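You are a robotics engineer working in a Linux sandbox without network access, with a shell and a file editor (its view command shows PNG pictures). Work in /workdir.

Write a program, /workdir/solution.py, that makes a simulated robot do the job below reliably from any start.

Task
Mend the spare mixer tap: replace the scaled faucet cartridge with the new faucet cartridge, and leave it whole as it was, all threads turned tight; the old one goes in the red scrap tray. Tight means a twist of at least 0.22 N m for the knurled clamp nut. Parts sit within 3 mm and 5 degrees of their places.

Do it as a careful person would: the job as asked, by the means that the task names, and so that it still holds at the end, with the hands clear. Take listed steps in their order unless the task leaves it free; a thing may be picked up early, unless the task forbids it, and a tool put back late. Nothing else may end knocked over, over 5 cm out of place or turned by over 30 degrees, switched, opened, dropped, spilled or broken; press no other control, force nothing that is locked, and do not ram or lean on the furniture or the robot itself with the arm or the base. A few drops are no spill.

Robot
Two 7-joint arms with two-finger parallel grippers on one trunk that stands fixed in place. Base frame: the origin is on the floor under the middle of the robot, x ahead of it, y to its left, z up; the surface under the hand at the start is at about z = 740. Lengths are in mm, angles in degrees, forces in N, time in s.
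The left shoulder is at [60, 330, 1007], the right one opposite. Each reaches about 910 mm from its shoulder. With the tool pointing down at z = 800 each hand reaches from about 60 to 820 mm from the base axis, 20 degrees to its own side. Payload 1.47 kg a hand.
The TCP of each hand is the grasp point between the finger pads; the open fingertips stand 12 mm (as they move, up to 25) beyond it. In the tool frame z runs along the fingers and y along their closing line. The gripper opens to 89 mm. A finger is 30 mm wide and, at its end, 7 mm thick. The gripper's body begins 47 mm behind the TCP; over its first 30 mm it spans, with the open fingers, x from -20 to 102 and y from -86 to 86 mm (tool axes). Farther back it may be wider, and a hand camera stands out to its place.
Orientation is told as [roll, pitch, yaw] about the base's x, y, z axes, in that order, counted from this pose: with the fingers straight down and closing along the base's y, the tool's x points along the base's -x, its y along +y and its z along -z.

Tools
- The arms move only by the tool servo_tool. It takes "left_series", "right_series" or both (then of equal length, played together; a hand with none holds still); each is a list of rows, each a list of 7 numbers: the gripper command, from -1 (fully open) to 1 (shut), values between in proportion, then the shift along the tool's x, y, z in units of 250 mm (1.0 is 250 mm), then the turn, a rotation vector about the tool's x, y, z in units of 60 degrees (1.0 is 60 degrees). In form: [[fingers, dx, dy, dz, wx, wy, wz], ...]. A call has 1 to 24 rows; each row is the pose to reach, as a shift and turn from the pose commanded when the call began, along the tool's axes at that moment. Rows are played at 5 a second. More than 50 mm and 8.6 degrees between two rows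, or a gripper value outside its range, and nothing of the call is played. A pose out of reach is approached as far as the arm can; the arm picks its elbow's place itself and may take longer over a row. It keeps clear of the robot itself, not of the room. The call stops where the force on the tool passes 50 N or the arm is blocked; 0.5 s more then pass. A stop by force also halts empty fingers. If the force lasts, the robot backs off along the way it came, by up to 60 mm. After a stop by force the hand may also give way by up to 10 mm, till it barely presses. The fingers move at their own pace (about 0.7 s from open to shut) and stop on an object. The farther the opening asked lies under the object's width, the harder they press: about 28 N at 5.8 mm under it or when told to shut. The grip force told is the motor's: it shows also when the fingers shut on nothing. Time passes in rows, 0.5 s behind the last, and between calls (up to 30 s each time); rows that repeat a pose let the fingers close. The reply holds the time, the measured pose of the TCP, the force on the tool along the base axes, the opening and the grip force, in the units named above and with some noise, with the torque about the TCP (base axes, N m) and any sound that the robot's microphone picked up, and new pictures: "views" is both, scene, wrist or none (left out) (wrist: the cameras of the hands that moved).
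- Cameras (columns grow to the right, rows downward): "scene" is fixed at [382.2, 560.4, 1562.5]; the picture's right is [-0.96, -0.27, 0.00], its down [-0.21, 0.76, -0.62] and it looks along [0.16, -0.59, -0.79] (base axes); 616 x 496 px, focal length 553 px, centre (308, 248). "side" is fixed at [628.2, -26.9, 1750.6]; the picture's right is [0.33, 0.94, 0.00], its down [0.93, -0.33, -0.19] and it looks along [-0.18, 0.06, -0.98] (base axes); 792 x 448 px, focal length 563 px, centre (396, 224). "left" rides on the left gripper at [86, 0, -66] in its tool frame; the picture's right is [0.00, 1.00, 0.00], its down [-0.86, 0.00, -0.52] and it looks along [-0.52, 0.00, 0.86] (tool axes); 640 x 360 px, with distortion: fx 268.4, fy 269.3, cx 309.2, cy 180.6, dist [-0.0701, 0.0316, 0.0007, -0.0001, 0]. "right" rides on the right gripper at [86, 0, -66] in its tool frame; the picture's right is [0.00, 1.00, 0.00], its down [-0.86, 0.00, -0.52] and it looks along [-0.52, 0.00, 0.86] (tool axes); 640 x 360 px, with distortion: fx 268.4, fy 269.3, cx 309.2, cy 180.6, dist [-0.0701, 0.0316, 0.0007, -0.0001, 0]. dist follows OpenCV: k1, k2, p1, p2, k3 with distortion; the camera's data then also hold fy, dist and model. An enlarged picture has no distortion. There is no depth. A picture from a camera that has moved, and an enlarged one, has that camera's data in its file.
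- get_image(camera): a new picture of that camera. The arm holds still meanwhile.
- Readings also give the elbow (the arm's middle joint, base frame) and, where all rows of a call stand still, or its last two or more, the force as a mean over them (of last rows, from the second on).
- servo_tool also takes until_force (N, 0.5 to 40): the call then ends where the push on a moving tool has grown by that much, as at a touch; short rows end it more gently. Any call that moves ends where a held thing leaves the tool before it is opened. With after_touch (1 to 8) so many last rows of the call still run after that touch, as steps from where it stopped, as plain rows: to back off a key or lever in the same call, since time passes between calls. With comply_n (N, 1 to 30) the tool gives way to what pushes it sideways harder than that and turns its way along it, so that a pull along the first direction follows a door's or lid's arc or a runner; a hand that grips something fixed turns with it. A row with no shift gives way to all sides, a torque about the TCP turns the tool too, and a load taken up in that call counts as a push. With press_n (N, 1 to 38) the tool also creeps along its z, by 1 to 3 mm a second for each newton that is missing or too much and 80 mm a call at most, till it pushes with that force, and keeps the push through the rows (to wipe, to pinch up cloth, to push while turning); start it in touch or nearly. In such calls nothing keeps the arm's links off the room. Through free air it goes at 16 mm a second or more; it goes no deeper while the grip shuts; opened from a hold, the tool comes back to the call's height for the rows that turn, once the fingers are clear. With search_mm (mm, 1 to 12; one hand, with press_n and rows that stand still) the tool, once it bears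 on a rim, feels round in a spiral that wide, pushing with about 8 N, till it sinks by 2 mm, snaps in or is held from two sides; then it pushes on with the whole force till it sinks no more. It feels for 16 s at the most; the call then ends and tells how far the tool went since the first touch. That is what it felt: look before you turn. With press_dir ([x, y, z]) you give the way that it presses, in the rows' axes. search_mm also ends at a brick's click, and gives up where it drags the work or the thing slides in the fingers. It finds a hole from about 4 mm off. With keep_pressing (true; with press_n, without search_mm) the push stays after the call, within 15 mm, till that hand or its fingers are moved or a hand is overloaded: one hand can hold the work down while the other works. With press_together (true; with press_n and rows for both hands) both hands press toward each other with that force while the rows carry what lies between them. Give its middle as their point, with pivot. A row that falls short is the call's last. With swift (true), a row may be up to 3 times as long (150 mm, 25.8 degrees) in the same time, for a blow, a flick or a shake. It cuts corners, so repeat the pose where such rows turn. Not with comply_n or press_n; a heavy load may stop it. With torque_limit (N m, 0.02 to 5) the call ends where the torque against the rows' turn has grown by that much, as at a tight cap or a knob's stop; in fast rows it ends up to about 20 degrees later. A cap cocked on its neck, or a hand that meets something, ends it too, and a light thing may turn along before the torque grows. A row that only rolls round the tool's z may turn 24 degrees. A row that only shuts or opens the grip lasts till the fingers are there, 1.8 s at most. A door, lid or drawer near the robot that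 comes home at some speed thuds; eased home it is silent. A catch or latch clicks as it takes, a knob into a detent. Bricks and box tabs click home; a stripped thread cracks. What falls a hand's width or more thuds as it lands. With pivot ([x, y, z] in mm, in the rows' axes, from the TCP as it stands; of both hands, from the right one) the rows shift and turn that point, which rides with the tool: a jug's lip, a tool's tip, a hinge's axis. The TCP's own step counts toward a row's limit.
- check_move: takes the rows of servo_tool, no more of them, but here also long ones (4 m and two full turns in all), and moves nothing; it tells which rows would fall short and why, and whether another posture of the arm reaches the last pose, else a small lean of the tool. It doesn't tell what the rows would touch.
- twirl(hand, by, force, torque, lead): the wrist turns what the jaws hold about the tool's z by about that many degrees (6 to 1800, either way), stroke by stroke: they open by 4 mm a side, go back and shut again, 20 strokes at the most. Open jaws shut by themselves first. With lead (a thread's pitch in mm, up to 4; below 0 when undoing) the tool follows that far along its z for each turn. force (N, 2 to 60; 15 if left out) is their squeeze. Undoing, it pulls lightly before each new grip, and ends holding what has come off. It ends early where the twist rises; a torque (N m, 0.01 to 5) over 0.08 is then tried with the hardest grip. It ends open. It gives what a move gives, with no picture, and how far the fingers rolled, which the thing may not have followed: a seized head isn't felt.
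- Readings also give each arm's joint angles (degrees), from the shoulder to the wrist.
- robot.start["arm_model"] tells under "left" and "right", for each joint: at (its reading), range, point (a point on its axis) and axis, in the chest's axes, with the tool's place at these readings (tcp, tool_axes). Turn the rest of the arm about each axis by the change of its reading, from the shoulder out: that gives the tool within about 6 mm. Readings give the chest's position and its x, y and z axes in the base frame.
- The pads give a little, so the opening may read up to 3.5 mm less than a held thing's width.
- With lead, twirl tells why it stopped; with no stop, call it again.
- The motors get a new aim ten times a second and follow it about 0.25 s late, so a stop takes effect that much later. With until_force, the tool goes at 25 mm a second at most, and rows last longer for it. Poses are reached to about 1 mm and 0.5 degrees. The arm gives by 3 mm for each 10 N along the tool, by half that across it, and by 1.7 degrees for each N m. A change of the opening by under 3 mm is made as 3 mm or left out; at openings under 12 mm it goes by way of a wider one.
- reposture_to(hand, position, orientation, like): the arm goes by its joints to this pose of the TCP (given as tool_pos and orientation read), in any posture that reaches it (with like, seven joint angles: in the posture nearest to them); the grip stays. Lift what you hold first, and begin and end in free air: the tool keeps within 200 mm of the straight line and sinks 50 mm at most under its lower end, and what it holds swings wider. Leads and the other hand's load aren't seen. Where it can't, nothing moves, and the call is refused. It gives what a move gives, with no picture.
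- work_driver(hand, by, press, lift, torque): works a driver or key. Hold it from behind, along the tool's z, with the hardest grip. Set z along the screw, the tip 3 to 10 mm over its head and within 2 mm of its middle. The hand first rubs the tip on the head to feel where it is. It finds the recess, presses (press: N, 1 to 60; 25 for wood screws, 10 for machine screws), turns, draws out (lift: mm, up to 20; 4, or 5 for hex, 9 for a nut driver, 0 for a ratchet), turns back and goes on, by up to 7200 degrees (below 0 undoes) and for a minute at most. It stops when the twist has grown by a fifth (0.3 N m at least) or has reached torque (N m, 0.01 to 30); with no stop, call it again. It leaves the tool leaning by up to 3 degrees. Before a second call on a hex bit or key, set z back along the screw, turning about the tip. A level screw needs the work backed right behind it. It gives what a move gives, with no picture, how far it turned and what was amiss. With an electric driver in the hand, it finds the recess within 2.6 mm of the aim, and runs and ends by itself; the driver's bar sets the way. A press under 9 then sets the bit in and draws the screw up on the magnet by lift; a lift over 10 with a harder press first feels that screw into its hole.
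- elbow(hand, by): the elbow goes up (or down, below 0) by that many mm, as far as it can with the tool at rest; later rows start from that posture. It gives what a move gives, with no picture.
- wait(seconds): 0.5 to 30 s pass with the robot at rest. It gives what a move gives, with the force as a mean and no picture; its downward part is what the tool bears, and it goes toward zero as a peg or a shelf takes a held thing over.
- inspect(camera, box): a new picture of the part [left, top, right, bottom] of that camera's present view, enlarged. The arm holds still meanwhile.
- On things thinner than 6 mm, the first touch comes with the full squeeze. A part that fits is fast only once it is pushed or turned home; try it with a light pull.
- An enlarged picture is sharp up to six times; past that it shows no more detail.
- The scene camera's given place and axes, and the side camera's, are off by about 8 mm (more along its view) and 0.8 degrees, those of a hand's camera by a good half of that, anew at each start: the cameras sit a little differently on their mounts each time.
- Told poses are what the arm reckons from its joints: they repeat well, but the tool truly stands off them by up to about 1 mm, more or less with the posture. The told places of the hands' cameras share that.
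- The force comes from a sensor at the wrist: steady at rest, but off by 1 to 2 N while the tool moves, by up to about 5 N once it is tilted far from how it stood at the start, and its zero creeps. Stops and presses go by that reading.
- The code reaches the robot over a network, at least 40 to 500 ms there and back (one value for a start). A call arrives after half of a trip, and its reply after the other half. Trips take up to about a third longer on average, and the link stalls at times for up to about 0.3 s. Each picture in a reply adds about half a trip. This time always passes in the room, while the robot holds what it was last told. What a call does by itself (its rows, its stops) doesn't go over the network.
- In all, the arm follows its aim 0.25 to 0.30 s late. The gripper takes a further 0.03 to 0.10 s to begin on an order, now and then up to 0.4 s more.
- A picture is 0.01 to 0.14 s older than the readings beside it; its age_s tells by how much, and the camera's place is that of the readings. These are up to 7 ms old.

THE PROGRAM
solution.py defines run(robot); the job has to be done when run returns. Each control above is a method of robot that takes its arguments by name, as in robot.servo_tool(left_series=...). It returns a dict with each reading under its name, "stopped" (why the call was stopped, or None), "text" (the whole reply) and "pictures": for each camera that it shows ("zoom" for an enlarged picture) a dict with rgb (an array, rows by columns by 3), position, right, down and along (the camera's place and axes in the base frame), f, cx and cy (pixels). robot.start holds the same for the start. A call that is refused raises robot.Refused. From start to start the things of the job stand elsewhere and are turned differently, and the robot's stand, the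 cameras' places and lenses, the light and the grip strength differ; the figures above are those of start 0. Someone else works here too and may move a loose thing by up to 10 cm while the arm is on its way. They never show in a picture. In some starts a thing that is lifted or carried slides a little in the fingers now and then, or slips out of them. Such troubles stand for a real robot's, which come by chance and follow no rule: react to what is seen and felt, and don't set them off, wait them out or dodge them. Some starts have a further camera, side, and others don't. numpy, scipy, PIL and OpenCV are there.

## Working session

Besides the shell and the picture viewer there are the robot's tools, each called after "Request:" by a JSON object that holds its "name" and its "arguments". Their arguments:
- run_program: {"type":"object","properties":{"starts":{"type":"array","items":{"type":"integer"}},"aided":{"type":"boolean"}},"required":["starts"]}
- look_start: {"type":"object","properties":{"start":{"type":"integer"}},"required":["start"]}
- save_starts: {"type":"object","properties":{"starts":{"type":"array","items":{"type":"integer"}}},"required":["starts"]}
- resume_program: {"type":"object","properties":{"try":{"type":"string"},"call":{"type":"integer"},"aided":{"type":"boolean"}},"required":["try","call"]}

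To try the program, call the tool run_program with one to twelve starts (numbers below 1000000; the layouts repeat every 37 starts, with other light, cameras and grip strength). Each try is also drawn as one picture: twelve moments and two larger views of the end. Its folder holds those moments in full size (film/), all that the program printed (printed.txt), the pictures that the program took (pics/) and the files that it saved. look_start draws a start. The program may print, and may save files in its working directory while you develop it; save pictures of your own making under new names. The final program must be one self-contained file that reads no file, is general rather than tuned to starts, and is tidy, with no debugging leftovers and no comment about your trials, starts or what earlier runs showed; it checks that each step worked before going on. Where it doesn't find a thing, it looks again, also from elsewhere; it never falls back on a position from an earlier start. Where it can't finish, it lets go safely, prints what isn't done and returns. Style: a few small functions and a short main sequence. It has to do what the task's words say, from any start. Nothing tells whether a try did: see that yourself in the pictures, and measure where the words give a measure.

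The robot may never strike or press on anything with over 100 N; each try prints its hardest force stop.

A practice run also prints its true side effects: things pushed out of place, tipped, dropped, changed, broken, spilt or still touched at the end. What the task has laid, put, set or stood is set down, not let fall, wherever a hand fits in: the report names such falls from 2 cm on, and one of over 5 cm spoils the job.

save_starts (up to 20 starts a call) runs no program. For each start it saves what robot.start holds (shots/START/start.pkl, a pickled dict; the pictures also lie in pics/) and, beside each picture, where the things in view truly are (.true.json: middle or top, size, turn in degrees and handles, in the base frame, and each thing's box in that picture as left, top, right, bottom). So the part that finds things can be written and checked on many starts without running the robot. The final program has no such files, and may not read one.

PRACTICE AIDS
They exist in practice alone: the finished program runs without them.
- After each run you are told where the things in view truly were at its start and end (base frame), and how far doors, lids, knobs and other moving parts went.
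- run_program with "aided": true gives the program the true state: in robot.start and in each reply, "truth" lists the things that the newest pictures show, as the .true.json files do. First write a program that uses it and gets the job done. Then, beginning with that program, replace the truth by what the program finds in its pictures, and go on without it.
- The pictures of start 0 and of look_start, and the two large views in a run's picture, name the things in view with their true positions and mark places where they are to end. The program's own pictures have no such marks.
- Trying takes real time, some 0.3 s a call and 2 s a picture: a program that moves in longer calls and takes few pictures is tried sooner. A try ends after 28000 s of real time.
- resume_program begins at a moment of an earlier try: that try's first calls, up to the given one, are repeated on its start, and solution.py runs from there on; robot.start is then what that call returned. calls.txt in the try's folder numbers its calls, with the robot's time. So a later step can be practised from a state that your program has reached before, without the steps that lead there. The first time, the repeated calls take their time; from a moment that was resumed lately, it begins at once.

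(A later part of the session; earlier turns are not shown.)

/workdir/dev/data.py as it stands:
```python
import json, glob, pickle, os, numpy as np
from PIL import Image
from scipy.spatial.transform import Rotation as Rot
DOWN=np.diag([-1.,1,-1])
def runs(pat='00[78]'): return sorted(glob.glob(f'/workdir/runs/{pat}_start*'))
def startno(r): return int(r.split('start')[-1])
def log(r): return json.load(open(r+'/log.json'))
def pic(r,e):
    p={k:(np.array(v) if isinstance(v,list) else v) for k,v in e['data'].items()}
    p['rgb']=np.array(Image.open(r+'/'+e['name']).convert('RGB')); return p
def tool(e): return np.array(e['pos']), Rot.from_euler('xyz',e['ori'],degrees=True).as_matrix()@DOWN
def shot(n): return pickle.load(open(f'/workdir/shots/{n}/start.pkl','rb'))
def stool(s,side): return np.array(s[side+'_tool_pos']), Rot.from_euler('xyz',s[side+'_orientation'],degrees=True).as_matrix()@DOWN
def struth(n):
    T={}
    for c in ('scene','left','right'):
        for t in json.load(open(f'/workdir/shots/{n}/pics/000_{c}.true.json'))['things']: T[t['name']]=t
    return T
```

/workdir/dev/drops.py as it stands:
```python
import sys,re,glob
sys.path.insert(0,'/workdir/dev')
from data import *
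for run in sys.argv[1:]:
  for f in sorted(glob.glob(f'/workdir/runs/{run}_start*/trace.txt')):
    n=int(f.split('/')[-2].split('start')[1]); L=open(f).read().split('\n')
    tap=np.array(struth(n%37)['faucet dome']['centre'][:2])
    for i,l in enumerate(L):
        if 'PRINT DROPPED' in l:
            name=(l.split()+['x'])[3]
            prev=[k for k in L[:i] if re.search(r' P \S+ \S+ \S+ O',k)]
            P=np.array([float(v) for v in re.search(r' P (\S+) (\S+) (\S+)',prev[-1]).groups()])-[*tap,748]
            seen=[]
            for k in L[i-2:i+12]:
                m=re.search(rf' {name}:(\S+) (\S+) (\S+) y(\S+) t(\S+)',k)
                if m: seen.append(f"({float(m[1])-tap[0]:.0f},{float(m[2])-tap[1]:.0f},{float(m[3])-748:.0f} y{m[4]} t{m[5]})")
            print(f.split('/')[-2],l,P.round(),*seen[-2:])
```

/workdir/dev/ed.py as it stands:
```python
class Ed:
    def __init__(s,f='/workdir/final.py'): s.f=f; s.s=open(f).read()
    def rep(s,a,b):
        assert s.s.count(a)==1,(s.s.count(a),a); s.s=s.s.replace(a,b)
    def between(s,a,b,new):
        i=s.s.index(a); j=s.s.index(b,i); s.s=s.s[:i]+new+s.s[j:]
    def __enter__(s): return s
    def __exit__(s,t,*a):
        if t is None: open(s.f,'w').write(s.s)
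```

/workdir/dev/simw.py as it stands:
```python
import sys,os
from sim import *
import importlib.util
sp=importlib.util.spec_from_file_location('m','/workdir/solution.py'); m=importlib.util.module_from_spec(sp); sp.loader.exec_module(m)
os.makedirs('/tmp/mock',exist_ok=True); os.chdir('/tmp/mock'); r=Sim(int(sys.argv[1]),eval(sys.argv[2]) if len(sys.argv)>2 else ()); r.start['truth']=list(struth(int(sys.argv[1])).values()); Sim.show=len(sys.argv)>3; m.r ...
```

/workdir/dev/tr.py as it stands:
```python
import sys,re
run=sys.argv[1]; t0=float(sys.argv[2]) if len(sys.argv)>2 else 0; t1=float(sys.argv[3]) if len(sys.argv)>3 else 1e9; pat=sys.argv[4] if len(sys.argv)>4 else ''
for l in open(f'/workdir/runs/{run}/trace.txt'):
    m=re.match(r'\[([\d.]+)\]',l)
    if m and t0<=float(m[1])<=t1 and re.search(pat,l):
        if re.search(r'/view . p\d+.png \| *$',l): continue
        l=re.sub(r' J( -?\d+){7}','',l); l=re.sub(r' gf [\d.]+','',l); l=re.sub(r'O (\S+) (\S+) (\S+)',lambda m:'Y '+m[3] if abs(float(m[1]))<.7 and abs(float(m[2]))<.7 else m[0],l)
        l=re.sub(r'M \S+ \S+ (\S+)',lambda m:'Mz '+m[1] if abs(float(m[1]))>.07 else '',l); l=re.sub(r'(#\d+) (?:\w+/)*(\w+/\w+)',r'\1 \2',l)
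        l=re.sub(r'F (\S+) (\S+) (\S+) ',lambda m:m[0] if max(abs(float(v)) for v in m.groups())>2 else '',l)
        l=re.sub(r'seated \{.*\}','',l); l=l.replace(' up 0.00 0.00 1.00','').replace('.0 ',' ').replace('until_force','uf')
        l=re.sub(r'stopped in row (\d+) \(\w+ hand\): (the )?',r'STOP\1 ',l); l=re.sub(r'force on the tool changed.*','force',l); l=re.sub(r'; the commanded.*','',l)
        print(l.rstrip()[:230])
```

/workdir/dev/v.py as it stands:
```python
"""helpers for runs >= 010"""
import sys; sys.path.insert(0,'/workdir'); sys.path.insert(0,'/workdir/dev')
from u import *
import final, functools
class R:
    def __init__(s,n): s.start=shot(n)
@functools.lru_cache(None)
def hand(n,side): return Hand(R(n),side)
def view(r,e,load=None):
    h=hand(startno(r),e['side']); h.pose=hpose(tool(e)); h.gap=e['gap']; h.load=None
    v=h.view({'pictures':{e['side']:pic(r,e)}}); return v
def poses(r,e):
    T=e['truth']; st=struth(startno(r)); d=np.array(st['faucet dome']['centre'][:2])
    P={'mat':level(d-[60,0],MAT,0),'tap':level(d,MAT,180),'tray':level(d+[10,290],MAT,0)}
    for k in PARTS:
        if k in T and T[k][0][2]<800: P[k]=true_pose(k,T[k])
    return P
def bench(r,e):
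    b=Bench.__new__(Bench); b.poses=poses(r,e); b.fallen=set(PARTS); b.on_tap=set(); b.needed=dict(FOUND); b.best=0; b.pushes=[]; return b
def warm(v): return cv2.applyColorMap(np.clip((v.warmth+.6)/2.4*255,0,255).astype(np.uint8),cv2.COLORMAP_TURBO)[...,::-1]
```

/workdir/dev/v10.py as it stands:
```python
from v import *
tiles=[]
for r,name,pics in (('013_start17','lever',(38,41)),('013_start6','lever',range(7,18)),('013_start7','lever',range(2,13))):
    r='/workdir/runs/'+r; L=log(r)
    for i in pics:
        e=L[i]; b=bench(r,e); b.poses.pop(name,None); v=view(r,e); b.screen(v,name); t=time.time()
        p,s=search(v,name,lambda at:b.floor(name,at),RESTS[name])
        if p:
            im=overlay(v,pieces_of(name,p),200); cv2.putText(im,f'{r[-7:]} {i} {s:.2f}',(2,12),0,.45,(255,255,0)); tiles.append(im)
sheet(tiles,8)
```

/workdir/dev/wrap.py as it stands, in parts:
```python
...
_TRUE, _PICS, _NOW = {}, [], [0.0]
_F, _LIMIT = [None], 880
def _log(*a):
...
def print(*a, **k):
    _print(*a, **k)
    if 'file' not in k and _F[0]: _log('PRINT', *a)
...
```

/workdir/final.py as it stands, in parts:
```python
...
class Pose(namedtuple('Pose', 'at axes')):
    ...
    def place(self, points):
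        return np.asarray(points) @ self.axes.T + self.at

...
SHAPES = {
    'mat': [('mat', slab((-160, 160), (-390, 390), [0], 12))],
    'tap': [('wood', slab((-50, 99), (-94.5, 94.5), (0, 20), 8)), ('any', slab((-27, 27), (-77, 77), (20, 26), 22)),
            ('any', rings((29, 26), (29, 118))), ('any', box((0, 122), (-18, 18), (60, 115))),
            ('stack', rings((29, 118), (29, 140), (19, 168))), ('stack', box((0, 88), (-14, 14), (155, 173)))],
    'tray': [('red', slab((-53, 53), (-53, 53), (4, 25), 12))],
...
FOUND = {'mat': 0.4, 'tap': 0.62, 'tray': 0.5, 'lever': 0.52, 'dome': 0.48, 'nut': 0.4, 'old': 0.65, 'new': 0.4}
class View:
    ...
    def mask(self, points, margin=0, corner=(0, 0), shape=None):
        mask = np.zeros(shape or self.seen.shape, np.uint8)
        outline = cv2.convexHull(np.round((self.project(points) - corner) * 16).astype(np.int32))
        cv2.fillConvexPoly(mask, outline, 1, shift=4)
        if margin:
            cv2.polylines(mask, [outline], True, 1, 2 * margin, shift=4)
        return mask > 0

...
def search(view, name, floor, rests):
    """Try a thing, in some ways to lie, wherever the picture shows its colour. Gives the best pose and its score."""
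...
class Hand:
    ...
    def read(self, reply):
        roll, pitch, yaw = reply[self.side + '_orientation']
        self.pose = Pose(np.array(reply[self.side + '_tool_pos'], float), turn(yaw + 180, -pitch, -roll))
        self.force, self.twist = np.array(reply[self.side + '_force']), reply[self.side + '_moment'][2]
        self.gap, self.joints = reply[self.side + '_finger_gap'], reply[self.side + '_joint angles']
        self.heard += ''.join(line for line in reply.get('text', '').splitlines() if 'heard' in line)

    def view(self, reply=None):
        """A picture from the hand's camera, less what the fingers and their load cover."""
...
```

View /workdir/tmp/m.png

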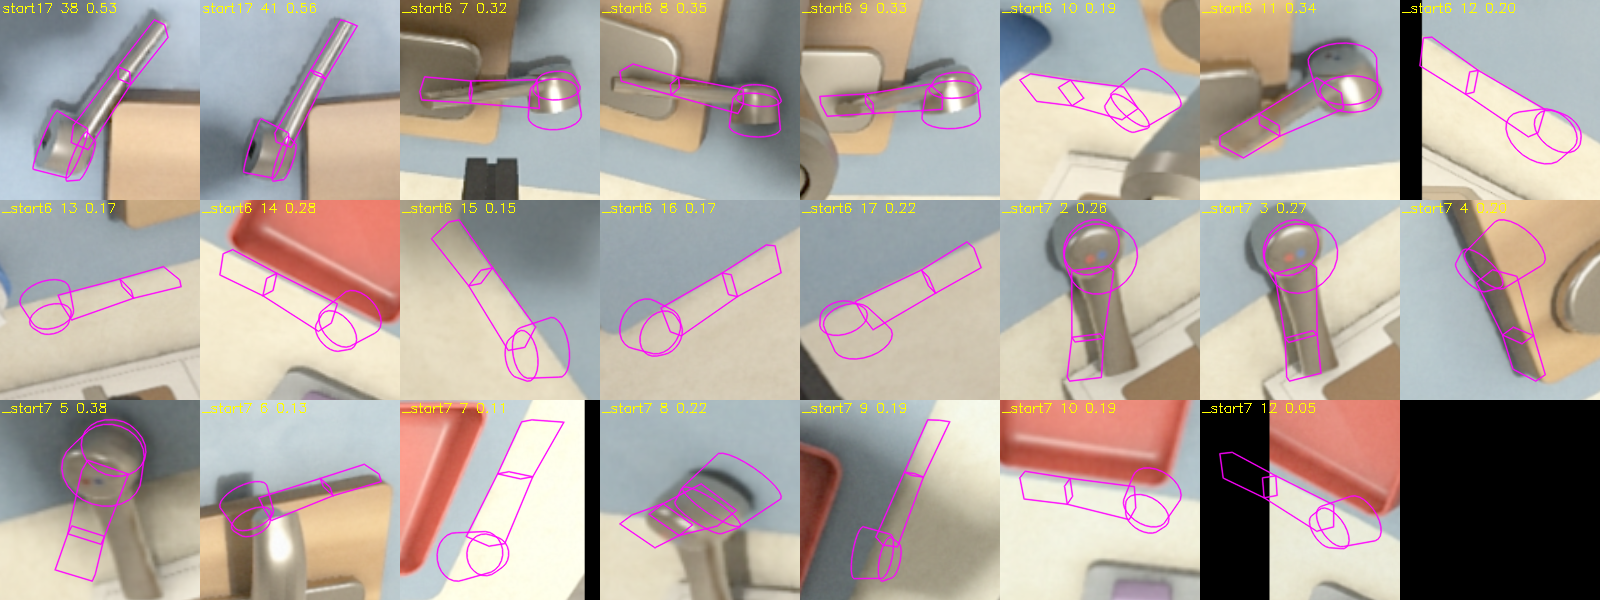

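```bash
cd /workdir && cat > tmp/e4.py <<'E'
import sys; sys.path.insert(0,'/workdir/dev')
from ed import Ed
with Ed() as e:
    e.rep('''        mat, base, tray = (view.mask(self.poses[ground].place(SHAPES[ground][0][1])) for ground in ('mat', 'tap', 'tray'))
''','''        mat, base, tray = (view.mask(self.poses[ground].place(SHAPES[ground][0][1] * size))
                           for ground, size in (('mat', 0.97), ('tap', 1), ('tray', 1)))
''')
    e.rep("np.clip(0.9 * self.best, FOUND[name] / 2, FOUND[name])","FOUND[name] * np.clip(0.7 * self.best / FOUND[name], 0.45, 1)")
E
python tmp/e4.py && cd dev && python v10.py && (for a in "0 [('slip','lever',20,1)]" "1 [('slip','lever',20,2)]" "6 [('slip','dome',20,1)]" "3 [('slip','new',20,1)]"; do set -- $a; python sim.py $1 "$2" | grep -v '^[0-9]*s cpu' | cut -c1-200; done)
```

```text
SLIP ('slip', 'lever', 20, 1)
remove lever: the fingers are empty
The tap is mended.
0 t 555 cpu 16 calls 251 pics 41 turned 1095 [('new', [0.0, -0.0, 0.0], -3), ('lever', [1.0, 0.0, 0.0], 0)] old [1. 0. 4.]
SLIP ('slip', 'lever', 20, 2)
remove lever: the fingers are empty
The tap is mended.
1 t 514 cpu 14 calls 228 pics 34 turned 1095 [('new', [0.0, 0.0, 0.0], -1), ('lever', [0.7, -0.0, 0.0], 0)] old [1. 0. 4.]
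SLIP ('slip', 'dome', 20, 1)
remove dome: the fingers are empty
The tap is mended.
6 t 557 cpu 10 calls 251 pics 40 turned 1095 [('new', [0.0, 0.0, 0.0], 0), ('lever', [-0.1, -0.0, 0.0], 0)] old [-0. -0.  4.]
SLIP ('slip', 'new', 20, 1)
fit new: the fingers are empty
The tap is mended.
3 t 601 cpu 10 calls 271 pics 46 turned 1095 [('new', [0.0, 0.0, 0.0], 1), ('lever', [0.1, 0.0, 0.0], 0)] old [0. 0. 4.]
```

View /workdir/tmp/m.png

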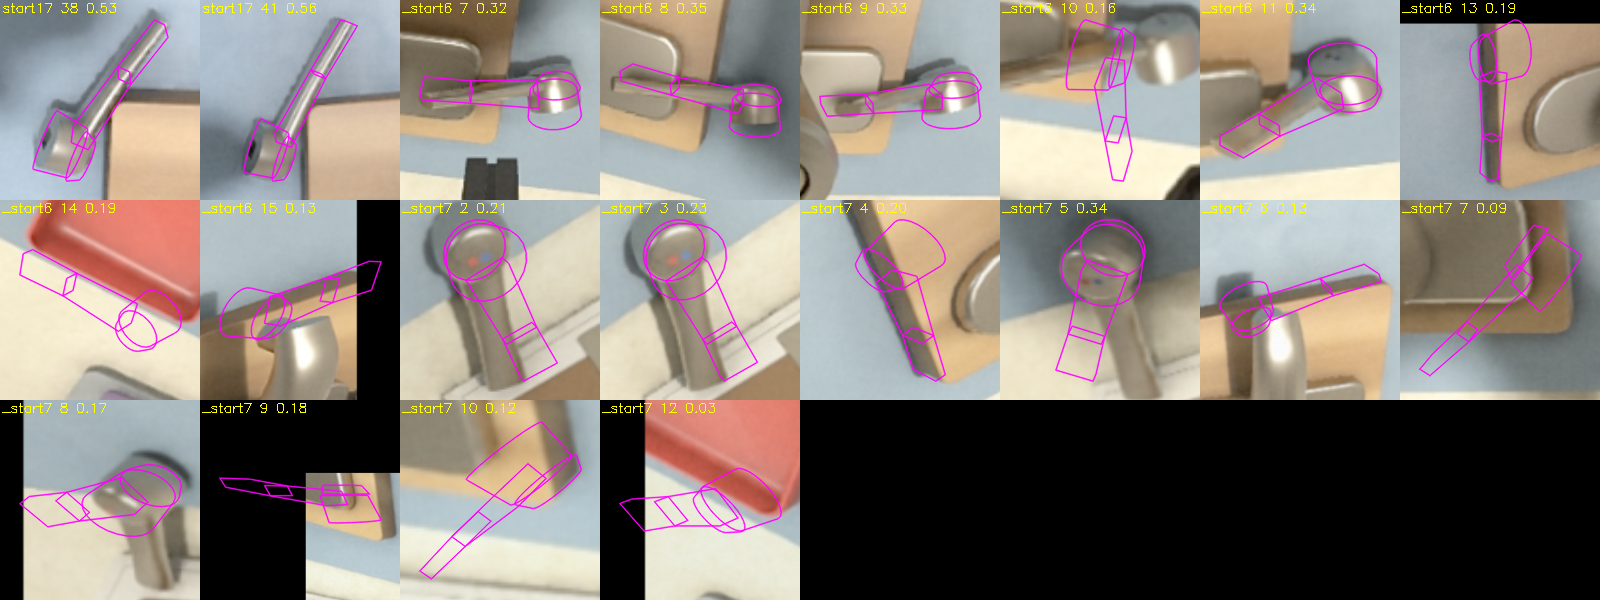

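```bash
cd /workdir && sed -i 's|np.clip(0.7 \* self.best / FOUND\[name\], 0.45, 1)|np.clip(0.65 * self.best / FOUND[name], 0.42, 1)|' final.py && grep -n "0.42, 1" final.py
sed -i 's/_F, _LIMIT = \[None\], 880/_F, _LIMIT = [None], 1100/' dev/wrap.py && cat final.py dev/wrap.py > solution.py && cd dev && python simw.py 2 | tail -3
```

```text
590:        self.needed[name] = FOUND[name] * np.clip(0.65 * self.best / FOUND[name], 0.42, 1)
The tap is mended.
time 462.59999999999144
```

Request:
{"name": "run_program", "arguments": {"starts": [20,21,22,23,24,25,26,27,28,29,30,31]}}

```text
start 20: the program ran to its end; ended at 512 s after 272 calls; force stops 0; side effects: none; picture: runs/014_start20/film.png
truly, at the start (base frame, mm): new faucet cartridge middle [475.0, -211.0, 784.0], turned -79.0 degrees; faucet dome middle [558.0, -70.0, 869.0], turned -90.0 degrees; spare faucet lever middle [524.0, -70.0, 906.0], turned -90.0 degrees; scrap top [568.0, 220.0, 752.0], turned -90.0 degrees; spare mixer tap middle [523.0, -70.0, 807.0], turned -90.0 degrees; faucet board middle [498.0, -70.0, 744.0], turned -90.0 degrees; red scrap tray middle [568.0, 220.0, 760.0], turned -90.0 degrees
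truly, at the end (base frame, mm): new faucet cartridge middle [560.0, -69.0, 868.0], turned -90.0 degrees; faucet dome middle [558.0, -70.0, 869.0], turned -2.0 degrees; spare faucet lever middle [524.0, -70.0, 906.0], turned -90.0 degrees; scaled faucet cartridge middle [572.0, 221.0, 788.0], turned -72.0 degrees; scrap top [568.0, 220.0, 752.0], turned -90.0 degrees; red scrap tray middle [568.0, 220.0, 760.0], turned -90.0 degrees
remove lever: the fingers are empty
The tap is mended.
time 512.3

start 21: the program ran to its end; ended at 579 s after 274 calls; force stops 0; side effects: none; picture: runs/014_start21/film.png
truly, at the start (base frame, mm): new faucet cartridge middle [727.0, -256.0, 784.0], turned -143.0 degrees; faucet dome middle [708.0, -120.0, 869.0], turned -90.0 degrees; spare faucet lever middle [674.0, -120.0, 906.0], turned -90.0 degrees; scrap top [718.0, 170.0, 752.0], turned -90.0 degrees; spare mixer tap middle [673.0, -120.0, 807.0], turned -90.0 degrees; faucet board middle [648.0, -120.0, 744.0], turned -90.0 degrees
truly, at the end (base frame, mm): new faucet cartridge middle [710.0, -120.0, 868.0], turned -90.0 degrees; faucet dome middle [708.0, -120.0, 869.0], turned 79.0 degrees; spare faucet lever middle [674.0, -120.0, 906.0], turned -90.0 degrees; scaled faucet cartridge middle [720.0, 171.0, 788.0], turned -73.0 degrees; scrap top [718.0, 170.0, 752.0], turned -90.0 degrees
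The tap is mended.
time 579.0

start 22: the program ran to its end; ended at 531 s after 257 calls; force stops 0; side effects: none; picture: runs/014_start22/film.png
truly, at the start (base frame, mm): new faucet cartridge middle [606.0, -175.0, 784.0], turned 48.0 degrees; faucet dome middle [558.0, -20.0, 869.0], turned -90.0 degrees; spare faucet lever middle [524.0, -20.0, 906.0], turned -90.0 degrees; scrap top [568.0, 270.0, 752.0], turned -90.0 degrees; spare mixer tap middle [523.0, -20.0, 807.0], turned -90.0 degrees; faucet board middle [498.0, -20.0, 744.0], turned -90.0 degrees
truly, at the end (base frame, mm): new faucet cartridge middle [560.0, -20.0, 868.0], turned -91.0 degrees; faucet dome middle [559.0, -20.0, 869.0], turned 3.0 degrees; spare faucet lever middle [525.0, -19.0, 906.0], turned -91.0 degrees; scaled faucet cartridge middle [569.0, 272.0, 788.0], turned -67.0 degrees; scrap top [568.0, 270.0, 752.0], turned -90.0 degrees; red scrap tray middle [568.0, 270.0, 760.0], turned -90.0 degrees
The tap is mended.
time 531.1

start 23: the program ran to its end; ended at 609 s after 283 calls; force stops 0; side effects: none; picture: runs/014_start23/film.png
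truly, at the start (base frame, mm): new faucet cartridge middle [672.0, -143.0, 784.0], turned 142.0 degrees; faucet dome middle [608.0, 30.0, 869.0], turned -90.0 degrees; spare faucet lever middle [574.0, 30.0, 906.0], turned -90.0 degrees; scrap top [618.0, 320.0, 752.0], turned -90.0 degrees; spare mixer tap middle [573.0, 30.0, 807.0], turned -90.0 degrees; faucet board middle [548.0, 30.0, 744.0], turned -90.0 degrees
truly, at the end (base frame, mm): new faucet cartridge middle [609.0, 30.0, 868.0], turned -91.0 degrees; faucet dome middle [608.0, 30.0, 869.0], turned 94.0 degrees; spare faucet lever middle [574.0, 31.0, 906.0], turned -91.0 degrees; scaled faucet cartridge middle [620.0, 321.0, 788.0], turned -61.0 degrees; scrap top [618.0, 320.0, 752.0], turned -90.0 degrees; red scrap tray middle [618.0, 320.0, 760.0], turned -90.0 degrees
The tap is mended.
time 609.2

start 24: the program ran to its end; ended at 542 s after 271 calls; force stops 0; side effects: none; picture: runs/014_start24/film.png
truly, at the start (base frame, mm): new faucet cartridge middle [656.0, -305.0, 784.0], turned 53.0 degrees; faucet dome middle [608.0, -70.0, 869.0], turned -90.0 degrees; spare faucet lever middle [574.0, -70.0, 906.0], turned -90.0 degrees; scrap top [618.0, 220.0, 752.0], turned -90.0 degrees; spare mixer tap middle [573.0, -70.0, 807.0], turned -90.0 degrees; faucet board middle [548.0, -70.0, 744.0], turned -90.0 degrees; red scrap tray middle [618.0, 220.0, 760.0], turned -90.0 degrees
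truly, at the end (base frame, mm): new faucet cartridge middle [610.0, -69.0, 868.0], turned -89.0 degrees; faucet dome middle [609.0, -70.0, 869.0], turned 85.0 degrees; spare faucet lever middle [575.0, -70.0, 906.0], turned -89.0 degrees; scaled faucet cartridge middle [620.0, 219.0, 788.0], turned -71.0 degrees; scrap top [618.0, 220.0, 752.0], turned -90.0 degrees
The tap is mended.
time 542.0

start 25: the program ran to its end; ended at 543 s after 276 calls; force stops 0; side effects: none; picture: runs/014_start25/film.png
truly, at the start (base frame, mm): new faucet cartridge middle [663.0, -370.0, 784.0], turned -22.0 degrees; faucet dome middle [608.0, -170.0, 869.0], turned -90.0 degrees; spare faucet lever middle [574.0, -170.0, 906.0], turned -90.0 degrees; scaled faucet cartridge middle [609.0, -170.0, 868.0], turned -90.0 degrees; scrap top [618.0, 120.0, 752.0], turned -90.0 degrees; red scrap tray middle [618.0, 120.0, 760.0], turned -90.0 degrees; spare mixer tap middle [573.0, -170.0, 807.0], turned -90.0 degrees; faucet board middle [548.0, -170.0, 744.0], turned -90.0 degrees
truly, at the end (base frame, mm): new faucet cartridge middle [610.0, -170.0, 868.0], turned -91.0 degrees; faucet dome middle [609.0, -169.0, 869.0], turned 75.0 degrees; spare faucet lever middle [575.0, -169.0, 906.0], turned -91.0 degrees; scaled faucet cartridge middle [621.0, 119.0, 788.0], turned -80.0 degrees; scrap top [618.0, 120.0, 752.0], turned -90.0 degrees; faucet board middle [548.0, -170.0, 744.0], turned -90.0 degrees
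fit dome: it is not where it was
The tap is mended.
time 542.5

start 26: the program ran to its end; ended at 496 s after 278 calls; force stops 0; side effects: none; picture: runs/014_start26/film.png
truly, at the start (base frame, mm): new faucet cartridge middle [562.0, -274.0, 784.0], turned 49.0 degrees; faucet dome middle [558.0, -20.0, 869.0], turned -90.0 degrees; spare faucet lever middle [524.0, -20.0, 906.0], turned -90.0 degrees; scrap top [568.0, 270.0, 752.0], turned -90.0 degrees; spare mixer tap middle [523.0, -20.0, 807.0], turned -90.0 degrees; faucet board middle [498.0, -20.0, 744.0], turned -90.0 degrees
truly, at the end (base frame, mm): new faucet cartridge middle [560.0, -19.0, 868.0], turned -90.0 degrees; faucet dome middle [558.0, -19.0, 869.0], turned 91.0 degrees; spare faucet lever middle [524.0, -19.0, 906.0], turned -90.0 degrees; scaled faucet cartridge middle [569.0, 273.0, 788.0], turned -67.0 degrees; scrap top [568.0, 270.0, 752.0], turned -90.0 degrees; red scrap tray middle [568.0, 270.0, 760.0], turned -90.0 degrees
The tap is mended.
time 496.2

start 27: the program ran to its end; ended at 466 s after 266 calls; force stops 0; side effects: none; picture: runs/014_start27/film.png
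truly, at the start (base frame, mm): new faucet cartridge middle [611.0, -241.0, 784.0], turned 96.0 degrees; faucet dome middle [658.0, -70.0, 869.0], turned -90.0 degrees; spare faucet lever middle [624.0, -70.0, 906.0], turned -90.0 degrees; scrap top [668.0, 220.0, 752.0], turned -90.0 degrees; spare mixer tap middle [623.0, -70.0, 807.0], turned -90.0 degrees; faucet board middle [598.0, -70.0, 744.0], turned -90.0 degrees
truly, at the end (base frame, mm): new faucet cartridge middle [659.0, -70.0, 868.0], turned -90.0 degrees; faucet dome middle [658.0, -70.0, 869.0], turned 85.0 degrees; spare faucet lever middle [624.0, -70.0, 906.0], turned -90.0 degrees; scaled faucet cartridge middle [669.0, 221.0, 788.0], turned -70.0 degrees; scrap top [668.0, 220.0, 752.0], turned -90.0 degrees
The tap is mended.
time 466.4

start 28: the program ran to its end; ended at 580 s after 326 calls; force stops 0; side effects: none; picture: runs/014_start28/film.png
truly, at the start (base frame, mm): new faucet cartridge middle [652.0, -299.0, 784.0], turned -108.0 degrees; faucet dome middle [658.0, -120.0, 869.0], turned -90.0 degrees; spare faucet lever middle [624.0, -120.0, 906.0], turned -90.0 degrees; scrap top [668.0, 170.0, 752.0], turned -90.0 degrees
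truly, at the end (base frame, mm): new faucet cartridge middle [660.0, -119.0, 868.0], turned -90.0 degrees; faucet dome middle [659.0, -119.0, 869.0], turned 81.0 degrees; spare faucet lever middle [624.0, -119.0, 906.0], turned -90.0 degrees; scaled faucet cartridge middle [669.0, 171.0, 788.0], turned -74.0 degrees; scrap top [668.0, 170.0, 752.0], turned -90.0 degrees
fit nut: the fingers are empty
fit nut: the fingers are empty
fit lever: the fingers are empty
The tap is mended.
time 580.0

start 29: the program ran to its end; ended at 508 s after 270 calls; force stops 0; side effects: none; picture: runs/014_start29/film.png
truly, at the start (base frame, mm): new faucet cartridge middle [645.0, -371.0, 784.0], turned -150.0 degrees; faucet dome middle [608.0, -120.0, 869.0], turned -90.0 degrees; spare faucet lever middle [574.0, -120.0, 906.0], turned -90.0 degrees; scrap top [618.0, 170.0, 752.0], turned -90.0 degrees; spare mixer tap middle [573.0, -120.0, 807.0], turned -90.0 degrees; faucet board middle [548.0, -120.0, 744.0], turned -90.0 degrees; red scrap tray middle [618.0, 170.0, 760.0], turned -90.0 degrees
truly, at the end (base frame, mm): new faucet cartridge middle [610.0, -119.0, 868.0], turned -90.0 degrees; faucet dome middle [609.0, -120.0, 869.0], turned 82.0 degrees; spare faucet lever middle [575.0, -120.0, 906.0], turned -90.0 degrees; scaled faucet cartridge middle [618.0, 172.0, 788.0], turned -75.0 degrees; scrap top [618.0, 170.0, 752.0], turned -90.0 degrees
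The tap is mended.
time 507.8

start 30: the simulator could not run this start; take another

start 31: the program ran to its end; ended at 593 s after 341 calls; force stops 0; side effects: none; picture: runs/014_start31/film.png
truly, at the start (base frame, mm): new faucet cartridge middle [620.0, -211.0, 784.0], turned -84.0 degrees; faucet dome middle [658.0, -70.0, 869.0], turned -90.0 degrees; spare faucet lever middle [624.0, -70.0, 906.0], turned -90.0 degrees; scrap top [668.0, 220.0, 752.0], turned -90.0 degrees
truly, at the end (base frame, mm): new faucet cartridge middle [660.0, -69.0, 868.0], turned -86.0 degrees; faucet dome middle [659.0, -70.0, 869.0], turned -6.0 degrees; spare faucet lever middle [625.0, -72.0, 906.0], turned -87.0 degrees; scaled faucet cartridge middle [671.0, 219.0, 788.0], turned -161.0 degrees; scrap top [668.0, 220.0, 752.0], turned -90.0 degrees
scrap old: the fingers are empty
fit nut: it is not where it was
fit nut: it is not down on its seat
The tap is mended.
time 592.6
```

```bash
cd /workdir && cat dev/nut.py && python dev/nut.py 014; cat > dev/chk.py <<'E'
import sys,re,glob
for f in sorted(glob.glob(f'/workdir/runs/{sys.argv[1]}_start*/trace.txt')):
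    L=open(f).read().split('\n')
    tw=[float(re.search(r' M \S+ \S+ (\S+)',l)[1]) for l in L if '/tighten' in l and ' M ' in l]
    tops=[l.split()[3:5] for l in L if '> feel_top' in l]
    snaps=sum('snap' in l for l in L if 'PRINT' not in l)
    F=max(max(abs(float(v)) for v in m.groups()) for l in L for m in [re.search(r' F (\S+) (\S+) (\S+)',l)] if m)
    print(f.split('/')[-2],'twist',tw[-1:], 'snaps',snaps,'maxF',F,' '.join(':'.join(t) for t in tops), 'cracks' if any('crack' in l for l in L) else '')
E
python dev/chk.py 014; ls runs/014_start20/film
```

```text
import sys,re,glob
for f in sorted(glob.glob(f'/workdir/runs/{sys.argv[1]}_start*/trace.txt')):
    y=None; y0=None; out=[]
    for l in open(f):
        m=re.search(r' nut:\S+ \S+ (\S+) y(-?\d+)',l)
        if m: y=int(m[2])
        if 'screw_on/back_off' in l: y0=y; out=[]
        if y0 is not None and ('tighten' in l or 'torque' in l and 'stopped' in l):
            mz=re.search(r' M \S+ \S+ (\S+)',l)[1]; out.append(f"{(y0-y+180)%360-180}:{mz}"+('S' if 'stopped' in l else ''))
    if y0 is not None: print(f.split('/')[-2],'final',(y0-y+180)%360-180,' '.join(out))
014_start20 twist [0.43] snaps 3 maxF 26.5 lever:-0.1 dome:0.4 nut:0.2 old:-0.2 new:-0.1 nut:5.0 nut:0.4 dome:1.5 dome:0.2 lever:0.8 lever:-0.3 
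014_start21 twist [0.54] snaps 2 maxF 26.0 lever:-0.7 dome:-0.4 nut:-0.1 old:-0.5 new:-0.8 nut:4.3 nut:-0.2 dome:1.1 dome:-0.1 lever:0.4 lever:-0.8 
014_start22 twist [0.52] snaps 2 maxF 26.1 lever:-0.5 dome:0.2 nut:0.1 old:-0.5 new:-0.5 nut:4.7 nut:0.2 dome:1.1 dome:0.1 lever:0.6 lever:-0.4 
014_start23 twist [0.48] snaps 2 maxF 26.8 lever:-0.4 dome:0.4 nut:0.5 old:-0.2 new:0.2 nut:4.9 nut:0.4 dome:1.6 dome:0.1 lever:1.5 lever:-0.1 
014_start24 twist [0.63] snaps 2 maxF 26.4 lever:-0.3 dome:-0.0 nut:-0.0 old:-0.2 new:-0.3 nut:4.7 nut:0.3 dome:1.3 dome:0.2 lever:0.9 lever:-0.4 
014_start25 twist [0.56] snaps 2 maxF 26.6 lever:-0.1 dome:0.2 nut:0.5 old:0.1 new:0.2 nut:5.0 nut:0.4 dome:1.8 dome:0.3 lever:1.1 lever:-0.2 
014_start26 twist [0.45] snaps 2 maxF 27.3 lever:-0.4 dome:-0.0 nut:0.3 old:-0.2 new:-0.1 nut:5.0 nut:0.3 dome:1.2 dome:-0.0 lever:0.8 lever:-0.5 
014_start27 twist [0.45] snaps 3 maxF 26.7 lever:-0.5 dome:-0.0 nut:0.3 old:-0.4 new:-0.4 nut:4.8 nut:0.4 dome:1.2 dome:-0.0 lever:0.7 lever:-0.5 
014_start28 twist [0.41] snaps 3 maxF 25.9 lever:-1.0 dome:-0.6 nut:-0.5 old:-0.8 new:-0.8 nut:4.3 nut:-0.2 dome:0.6 dome:-0.2 lever:0.2 lever:-0.9 
014_start29 twist [0.43] snaps 2 maxF 26.2 lever:-0.5 dome:0.2 nut:0.2 old:-0.2 new:-0.2 nut:4.5 nut:0.4 dome:1.2 dome:0.1 lever:0.9 lever:-0.3 
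014_start30 twist [0.41] snaps 0 maxF 17.1 lever:-0.4 dome:-0.0 nut:-0.2 old:-0.3 old:-0.4 new:-0.2 nut:4.7 nut:0.2 
014_start31 twist [0.43] snaps 2 maxF 26.0 lever:-0.4 dome:0.2 nut:0.3 old:-0.4 new:-0.4 nut:13.9 nut:13.9 nut:4.9 nut:0.4 dome:1.2 dome:-0.0 lever:0.9 lever:-0.1 
00_0s.png
01_25s.png
02_46s.png
03_70s.png
04_97s.png
05_126s.png
06_176s.png
07_217s.png
08_272s.png
09_337s.png
10_421s.png
11_512s.png
```

View /workdir/runs/014_start31/film.png

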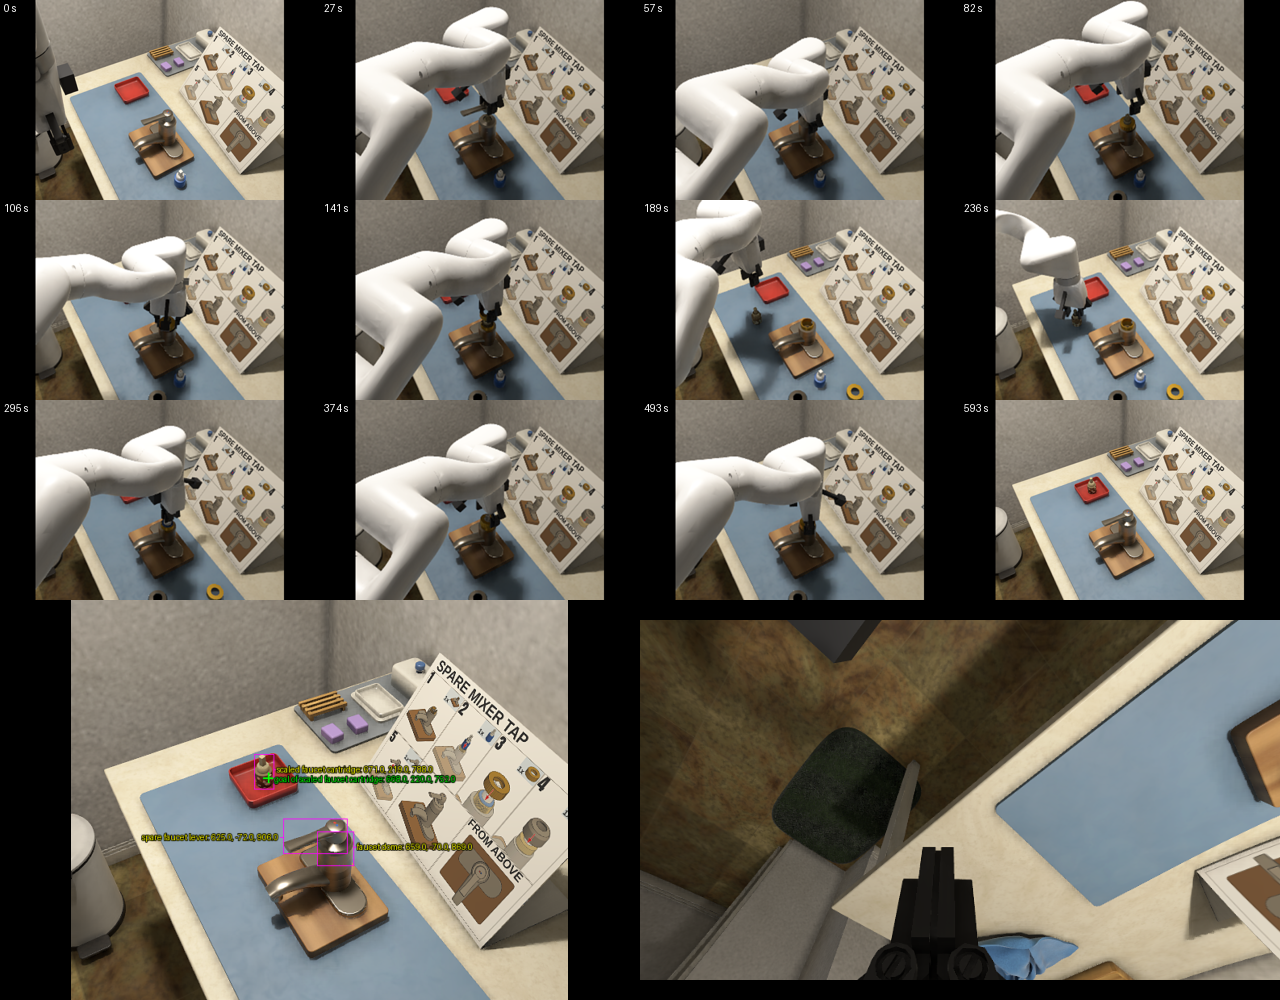

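```bash
cd /workdir && python dev/tr.py 014_start30 0 2000 | tail -6; ls runs/014_start30 | grep -v '^p0'; tail -3 runs/014_start30/calls.txt 2>/dev/null; python dev/tr.py 014_start31 300 470 | cut -c1-190 | head -90; python - <<'E'
from PIL import Image
import glob
ims=[Image.open(f).crop((150,700,520,980)) for f in sorted(glob.glob('/workdir/runs/014_start*/film.png'))]
W,H=ims[0].size; o=Image.new('RGB',(W*4,H*3))
for i,m in enumerate(ims): o.paste(m,(i%4*W,i//4*H))
o.save('/workdir/tmp/m.png')
E
```

```text
[619.7]   > verify dome p48 551.9 -330.1 748 yaw -120.1
[620.9] #348 pick_up/move r 2  P 552 -329.7 817.7 Y -30.1  gap 79.6 |
[623.9] #349 pick_up/feel r 12 uf=5 P 551.7 -330.4 771.8 Y -30.1  gap 79.6 |
[623.9]   > verify dome p49 551.6 -329.1 748 yaw -120.1
[625.2] #351 pick_up/move r 2  P 552.5 -328.7 773.2 Y -30.1  gap 79.6 |
[626.2] #352 pick_up/move r 2  P 551.3 -329.4 772.3 Y -30.1  gap 79.6 |
log.json
pics
printed.txt
solution.py
trace.txt
[300.9] #175 feel_top/jaws r 1  P 658.5 -70.1 969.3 Y -6.7  gap 0 |
[302.2] #176 travel/move r 3  P 658.1 -69.2 970.9 Y -0.1  gap 0 |
[305.5] #177 feel_top/feel r 13 uf=4 P 659.2 -69.3 928.1 Y -0.1  gap 0 |  STOP13 force
[305.5]   > feel_top new -0.4  axis 658.3 -69.5 748 yaw 180.0
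[306.7] #178 rise/move r 3  P 658.4 -69.1 970.5 Y -0.1  gap 0 |
[309.1] #179 travel/move r 9  P 692.2 -293.6 968.4 Y -26.3  gap 0 |
[309.1]   > spot nut True p24 691.6 -292.1 748 yaw -116.7 s0.70
[310.8] #181 open_for/jaws r 1  P 692.1 -293.3 968.9 Y -26.3  gap 73.3 |
[312.6] #182 travel/move r 6  P 692.1 -292.3 817.9 Y -26.7  gap 73.3 |
[312.6] PRINT fit nut: it is not where it was
[314.7] #184 rise/move r 6  P 691.9 -292.1 970.8 Y -26.8  gap 73.3 |
[317.1] #185 travel/move r 9  P 659.1 -69.1 968.5 Y -6.5  gap 73.3 |
[317.1]   > spot tap True p26 659 -69.2 748 yaw 180 s0.95
[319.8] #187 travel/move r 9  P 690.9 -292.1 970.1 Y -26.6  gap 73.3 |
[319.8]   > spot nut False p27 691.6 -292.1 748 yaw -116.7 s-0.28
[321.8] #189 travel/move r 5  P 639.9 -200.5 969.3 Y -17.2  gap 73.3 |
[321.8]   > spot nut True p28 629.8 -247 748 yaw 0 s0.71
[323.5] #191 travel/move r 3  P 629.7 -246.8 970.3 Y -22  gap 73.3 |
[323.5]   > spot nut True p29 630.2 -248.5 748 yaw 0 s0.72
[325.6] #193 travel/move r 6  P 630.8 -248.4 817.7 Y -15.1  gap 73.3 |
[325.6]   > verify nut p30 628.1 -246.6 748 yaw 0.0
[326.8] #195 pick_up/move r 2  P 628.2 -247 818.2 Y -15.1  gap 73.3 |
[329.8] #196 pick_up/feel r 12 uf=5 P 628.6 -246.6 773.5 Y -15.1  gap 73.3 |
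[329.8]   > verify nut p31 626.6 -246.6 748 yaw 0.0
[331.1] #198 pick_up/move r 2  P 626.5 -246.5 772.5 Y -14.6  gap 73.3 |
[332.9] #199 shut/jaws r 1  P 626.4 -246.4 772.5 Y -14.6  gap 48.7 |
[335.1] #200 rise/move r 8  P 625.7 -246.5 969.7 Y -14.6  gap 48.7 |
[337.1] #201 travel/move r 7  P 659.2 -69.1 970.2 Y -6.6  gap 48.7 |
[341.8] #202 set_on/feel r 24 uf=4 P 659.1 -69.7 893.5 Y -6.6  gap 48.7 |  STOP21 force
[343.4] #203 set_on/press r 5 press_n=8 P 659.6 -69.3 892.9 Y -6.7 F -2.3 -1.1 6.6  gap 48.7 |
[355.2] #204 set_on/press r 3 press_n=8 search_mm=6 P 657.4 -70 888.8 O 1 -1.1 -6.8  gap 47.2 |  the right tool went since the first touch: [-1.8, -0.5, -3.9] STOP3 it sank and bears again, 
[356.4] #205 open_for/jaws r 1  P 657.4 -70 888.8 O 1 -1.1 -6.8  gap 72.9 |
[357.8] #206 travel/move r 4  P 658.8 -69.3 970.2 Y -6.3  gap 72.9 |
[357.8]   > spot tap True p32 659.1 -69.5 748 yaw 180 s0.96
[359.5] #208 feel_top/jaws r 1  P 658.8 -69.5 969.9 Y -6.3  gap 34 |
[360.7] #209 travel/move r 3  P 657.9 -69.4 970 Y -0.1  gap 34 |
[364.9] #210 feel_top/feel r 21 uf=4 P 658.4 -69.3 909.7 Y -0.1  gap 34 |  STOP18 force
[364.9]   > feel_top nut 13.9  axis 658.3 -69.5 748 yaw 180.0
[364.9] PRINT fit nut: it is not down on its seat
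[366.1] #211 travel/move r 3  P 658.2 -70.4 969.9 Y -6.6  gap 34 |
[366.1]   > spot tap True p33 659.4 -69 748 yaw 180 s0.96
[367.6] #213 travel/move r 3  P 658.5 -69.1 969.9 Y -0.1  gap 34 |
[371.7] #214 feel_top/feel r 21 uf=4 P 658.1 -69.9 909.7 Y -0.1  gap 34 |  STOP18 force
[371.7]   > feel_top nut 13.9  axis 658.3 -69.5 748 yaw 180.0
[372.7] #215 take_off/back_off r 2  P 657.9 -69.9 913.4 Y -0.1  gap 34 |
[373.9] #216 open_for/jaws r 1  P 658 -69.9 913.5 Y -0.1  gap 72.9 |
[375.5] #217 take_off/feel r 5 uf=5 P 658.5 -69.2 894 Y -0.1  gap 72.9 |
[377.3] #218 shut/jaws r 1  P 658.5 -69 893.5 Y -0.1  gap 48.3 |
[378.5] #219 open_for/jaws r 1  P 658.7 -68.9 894.1 Y -0.1  gap 72.9 |
[379.9] #220 grip/stroke r 4  P 658.2 -68.6 893.9 Y -90.2  gap 72.9 |
[381.7] #221 shut/jaws r 1  P 658.1 -69.5 894.2 Y -90.1 F -2.9 0.3 0.1  gap 48.1 |
[382.7] #222 grip/shut r 2  P 658.1 -69.5 894.2 Y -90.2  gap 48.1 |
[383.9] #223 take_off/unscrew r 3  P 658.1 -69.5 896.9 Y -90.1  gap 48.1 |
[386.5] #224 take_off/feel r 10 uf=25 P 658 -69.5 936.8 Y -90.1  gap 48.1 |
[388.4] #225 rise/move r 3  P 657.3 -69.2 970 Y -90.1  gap 48.1 |
[389.8] #226 travel/stroke r 4  P 657.7 -69.4 970.5 Y -6.4  gap 48.1 |
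[391.8] #227 travel/move r 7  P 651.6 -251.6 969.8 Y -22.3  gap 48.1 |
[393.4] #228 travel/move r 5  P 650.5 -251.3 843 Y -22.3  gap 48.1 |
[397.7] #229 put_down/feel r 22 uf=4 P 652 -251.6 782.2 Y -22.3  gap 48.1 |  STOP18 force
[398.7] #230 open_for/jaws r 1  P 651.1 -250.9 782.4 Y -22.2  gap 72.5 |
[400.7] #231 travel/move r 7  P 651.2 -251 970 Y -22.8  gap 72.5 |
[400.7]   > spot nut True p34 652.9 -252.3 748 yaw -112.3 s0.72
[403.0] #233 travel/move r 7  P 656.7 -69.6 969.2 Y -6.5  gap 72.5 |
[403.0]   > spot tap True p35 659.7 -68.9 748 yaw 180 s0.96
[405.3] #235 travel/move r 7  P 654.2 -253 970 Y -22.4  gap 72.5 |
[405.3]   > spot nut True p36 653.1 -252.8 748 yaw -112.3 s0.72
[407.4] #237 travel/move r 6  P 652.8 -252 817.7 Y -22.3  gap 72.5 |
[407.4]   > verify nut p37 651.2 -251 748 yaw -112.3
[410.7] #239 pick_up/feel r 12 uf=5 P 650.8 -251.7 772.8 Y -22.3  gap 72.5 |
[410.7]   > verify nut p38 649.8 -250.8 748 yaw -112.3
[411.9] #241 pick_up/move r 2  P 650.7 -250.3 773.1 Y -22.3  gap 72.5 |
[413.7] #242 shut/jaws r 1  P 650.4 -250.5 773.5 Y -22.3  gap 48.1 |
[414.7] #243 open_for/jaws r 1  P 650.4 -250.6 773.5 Y -22.3  gap 72.5 |
[416.1] #244 grip/stroke r 4  P 649.7 -250.9 773.3 Y -112.3  gap 72.5 |
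[417.9] #245 shut/jaws r 1  P 649.3 -250.3 774 Y -112.2  gap 48.1 |
[420.1] #246 rise/move r 8  P 651.1 -249.8 970 Y -112.2  gap 48.1 |
[421.5] #247 travel/stroke r 4  P 651.1 -249.7 969.9 Y -22.4  gap 48.1 |
[423.5] #248 travel/move r 7  P 657.5 -69.6 969.2 Y -6.3  gap 48.1 |
[428.5] #249 set_on/feel r 24 uf=4 P 657.8 -69.2 886.1 Y -6.4  gap 47.7 |  STOP22 force
[429.5] #250 open_for/jaws r 1  P 657.8 -69.2 886.1 Y -6.4  gap 73.3 |
[430.9] #251 travel/move r 4  P 657.7 -70 970.1 Y -6.3  gap 73.3 |
[430.9]   > spot tap True p39 659.1 -69 748 yaw 180 s0.96
[432.4] #253 feel_top/jaws r 1  P 657.8 -70.1 970 Y -6.4  gap 34.4 |
[433.6] #254 travel/move r 3  P 658 -69.2 969.7 Y -0.1  gap 34.4 |
[438.3] #255 feel_top/feel r 21 uf=4 P 658.1 -69.2 900.7 Y -0.2  gap 34 |  STOP20 force
[438.3]   > feel_top nut 4.9  axis 658.1 -69.5 748 yaw 180.0
[439.3] #256 screw_on/back_off r 2  P 657.4 -68.9 904.5 Y -0.2  gap 34.4 |
[440.5] #257 open_for/jaws r 1  P 657.4 -68.9 904.5 Y -0.2  gap 73.3 |
[442.1] #258 screw_on/feel r 5 uf=5 P 658.6 -69.3 884.6 Y -0.2  gap 73.3 |
[442.9] #259 regrip/stroke r 1  P 658.4 -69.9 885 Y -6.5  gap 73.3 |
```

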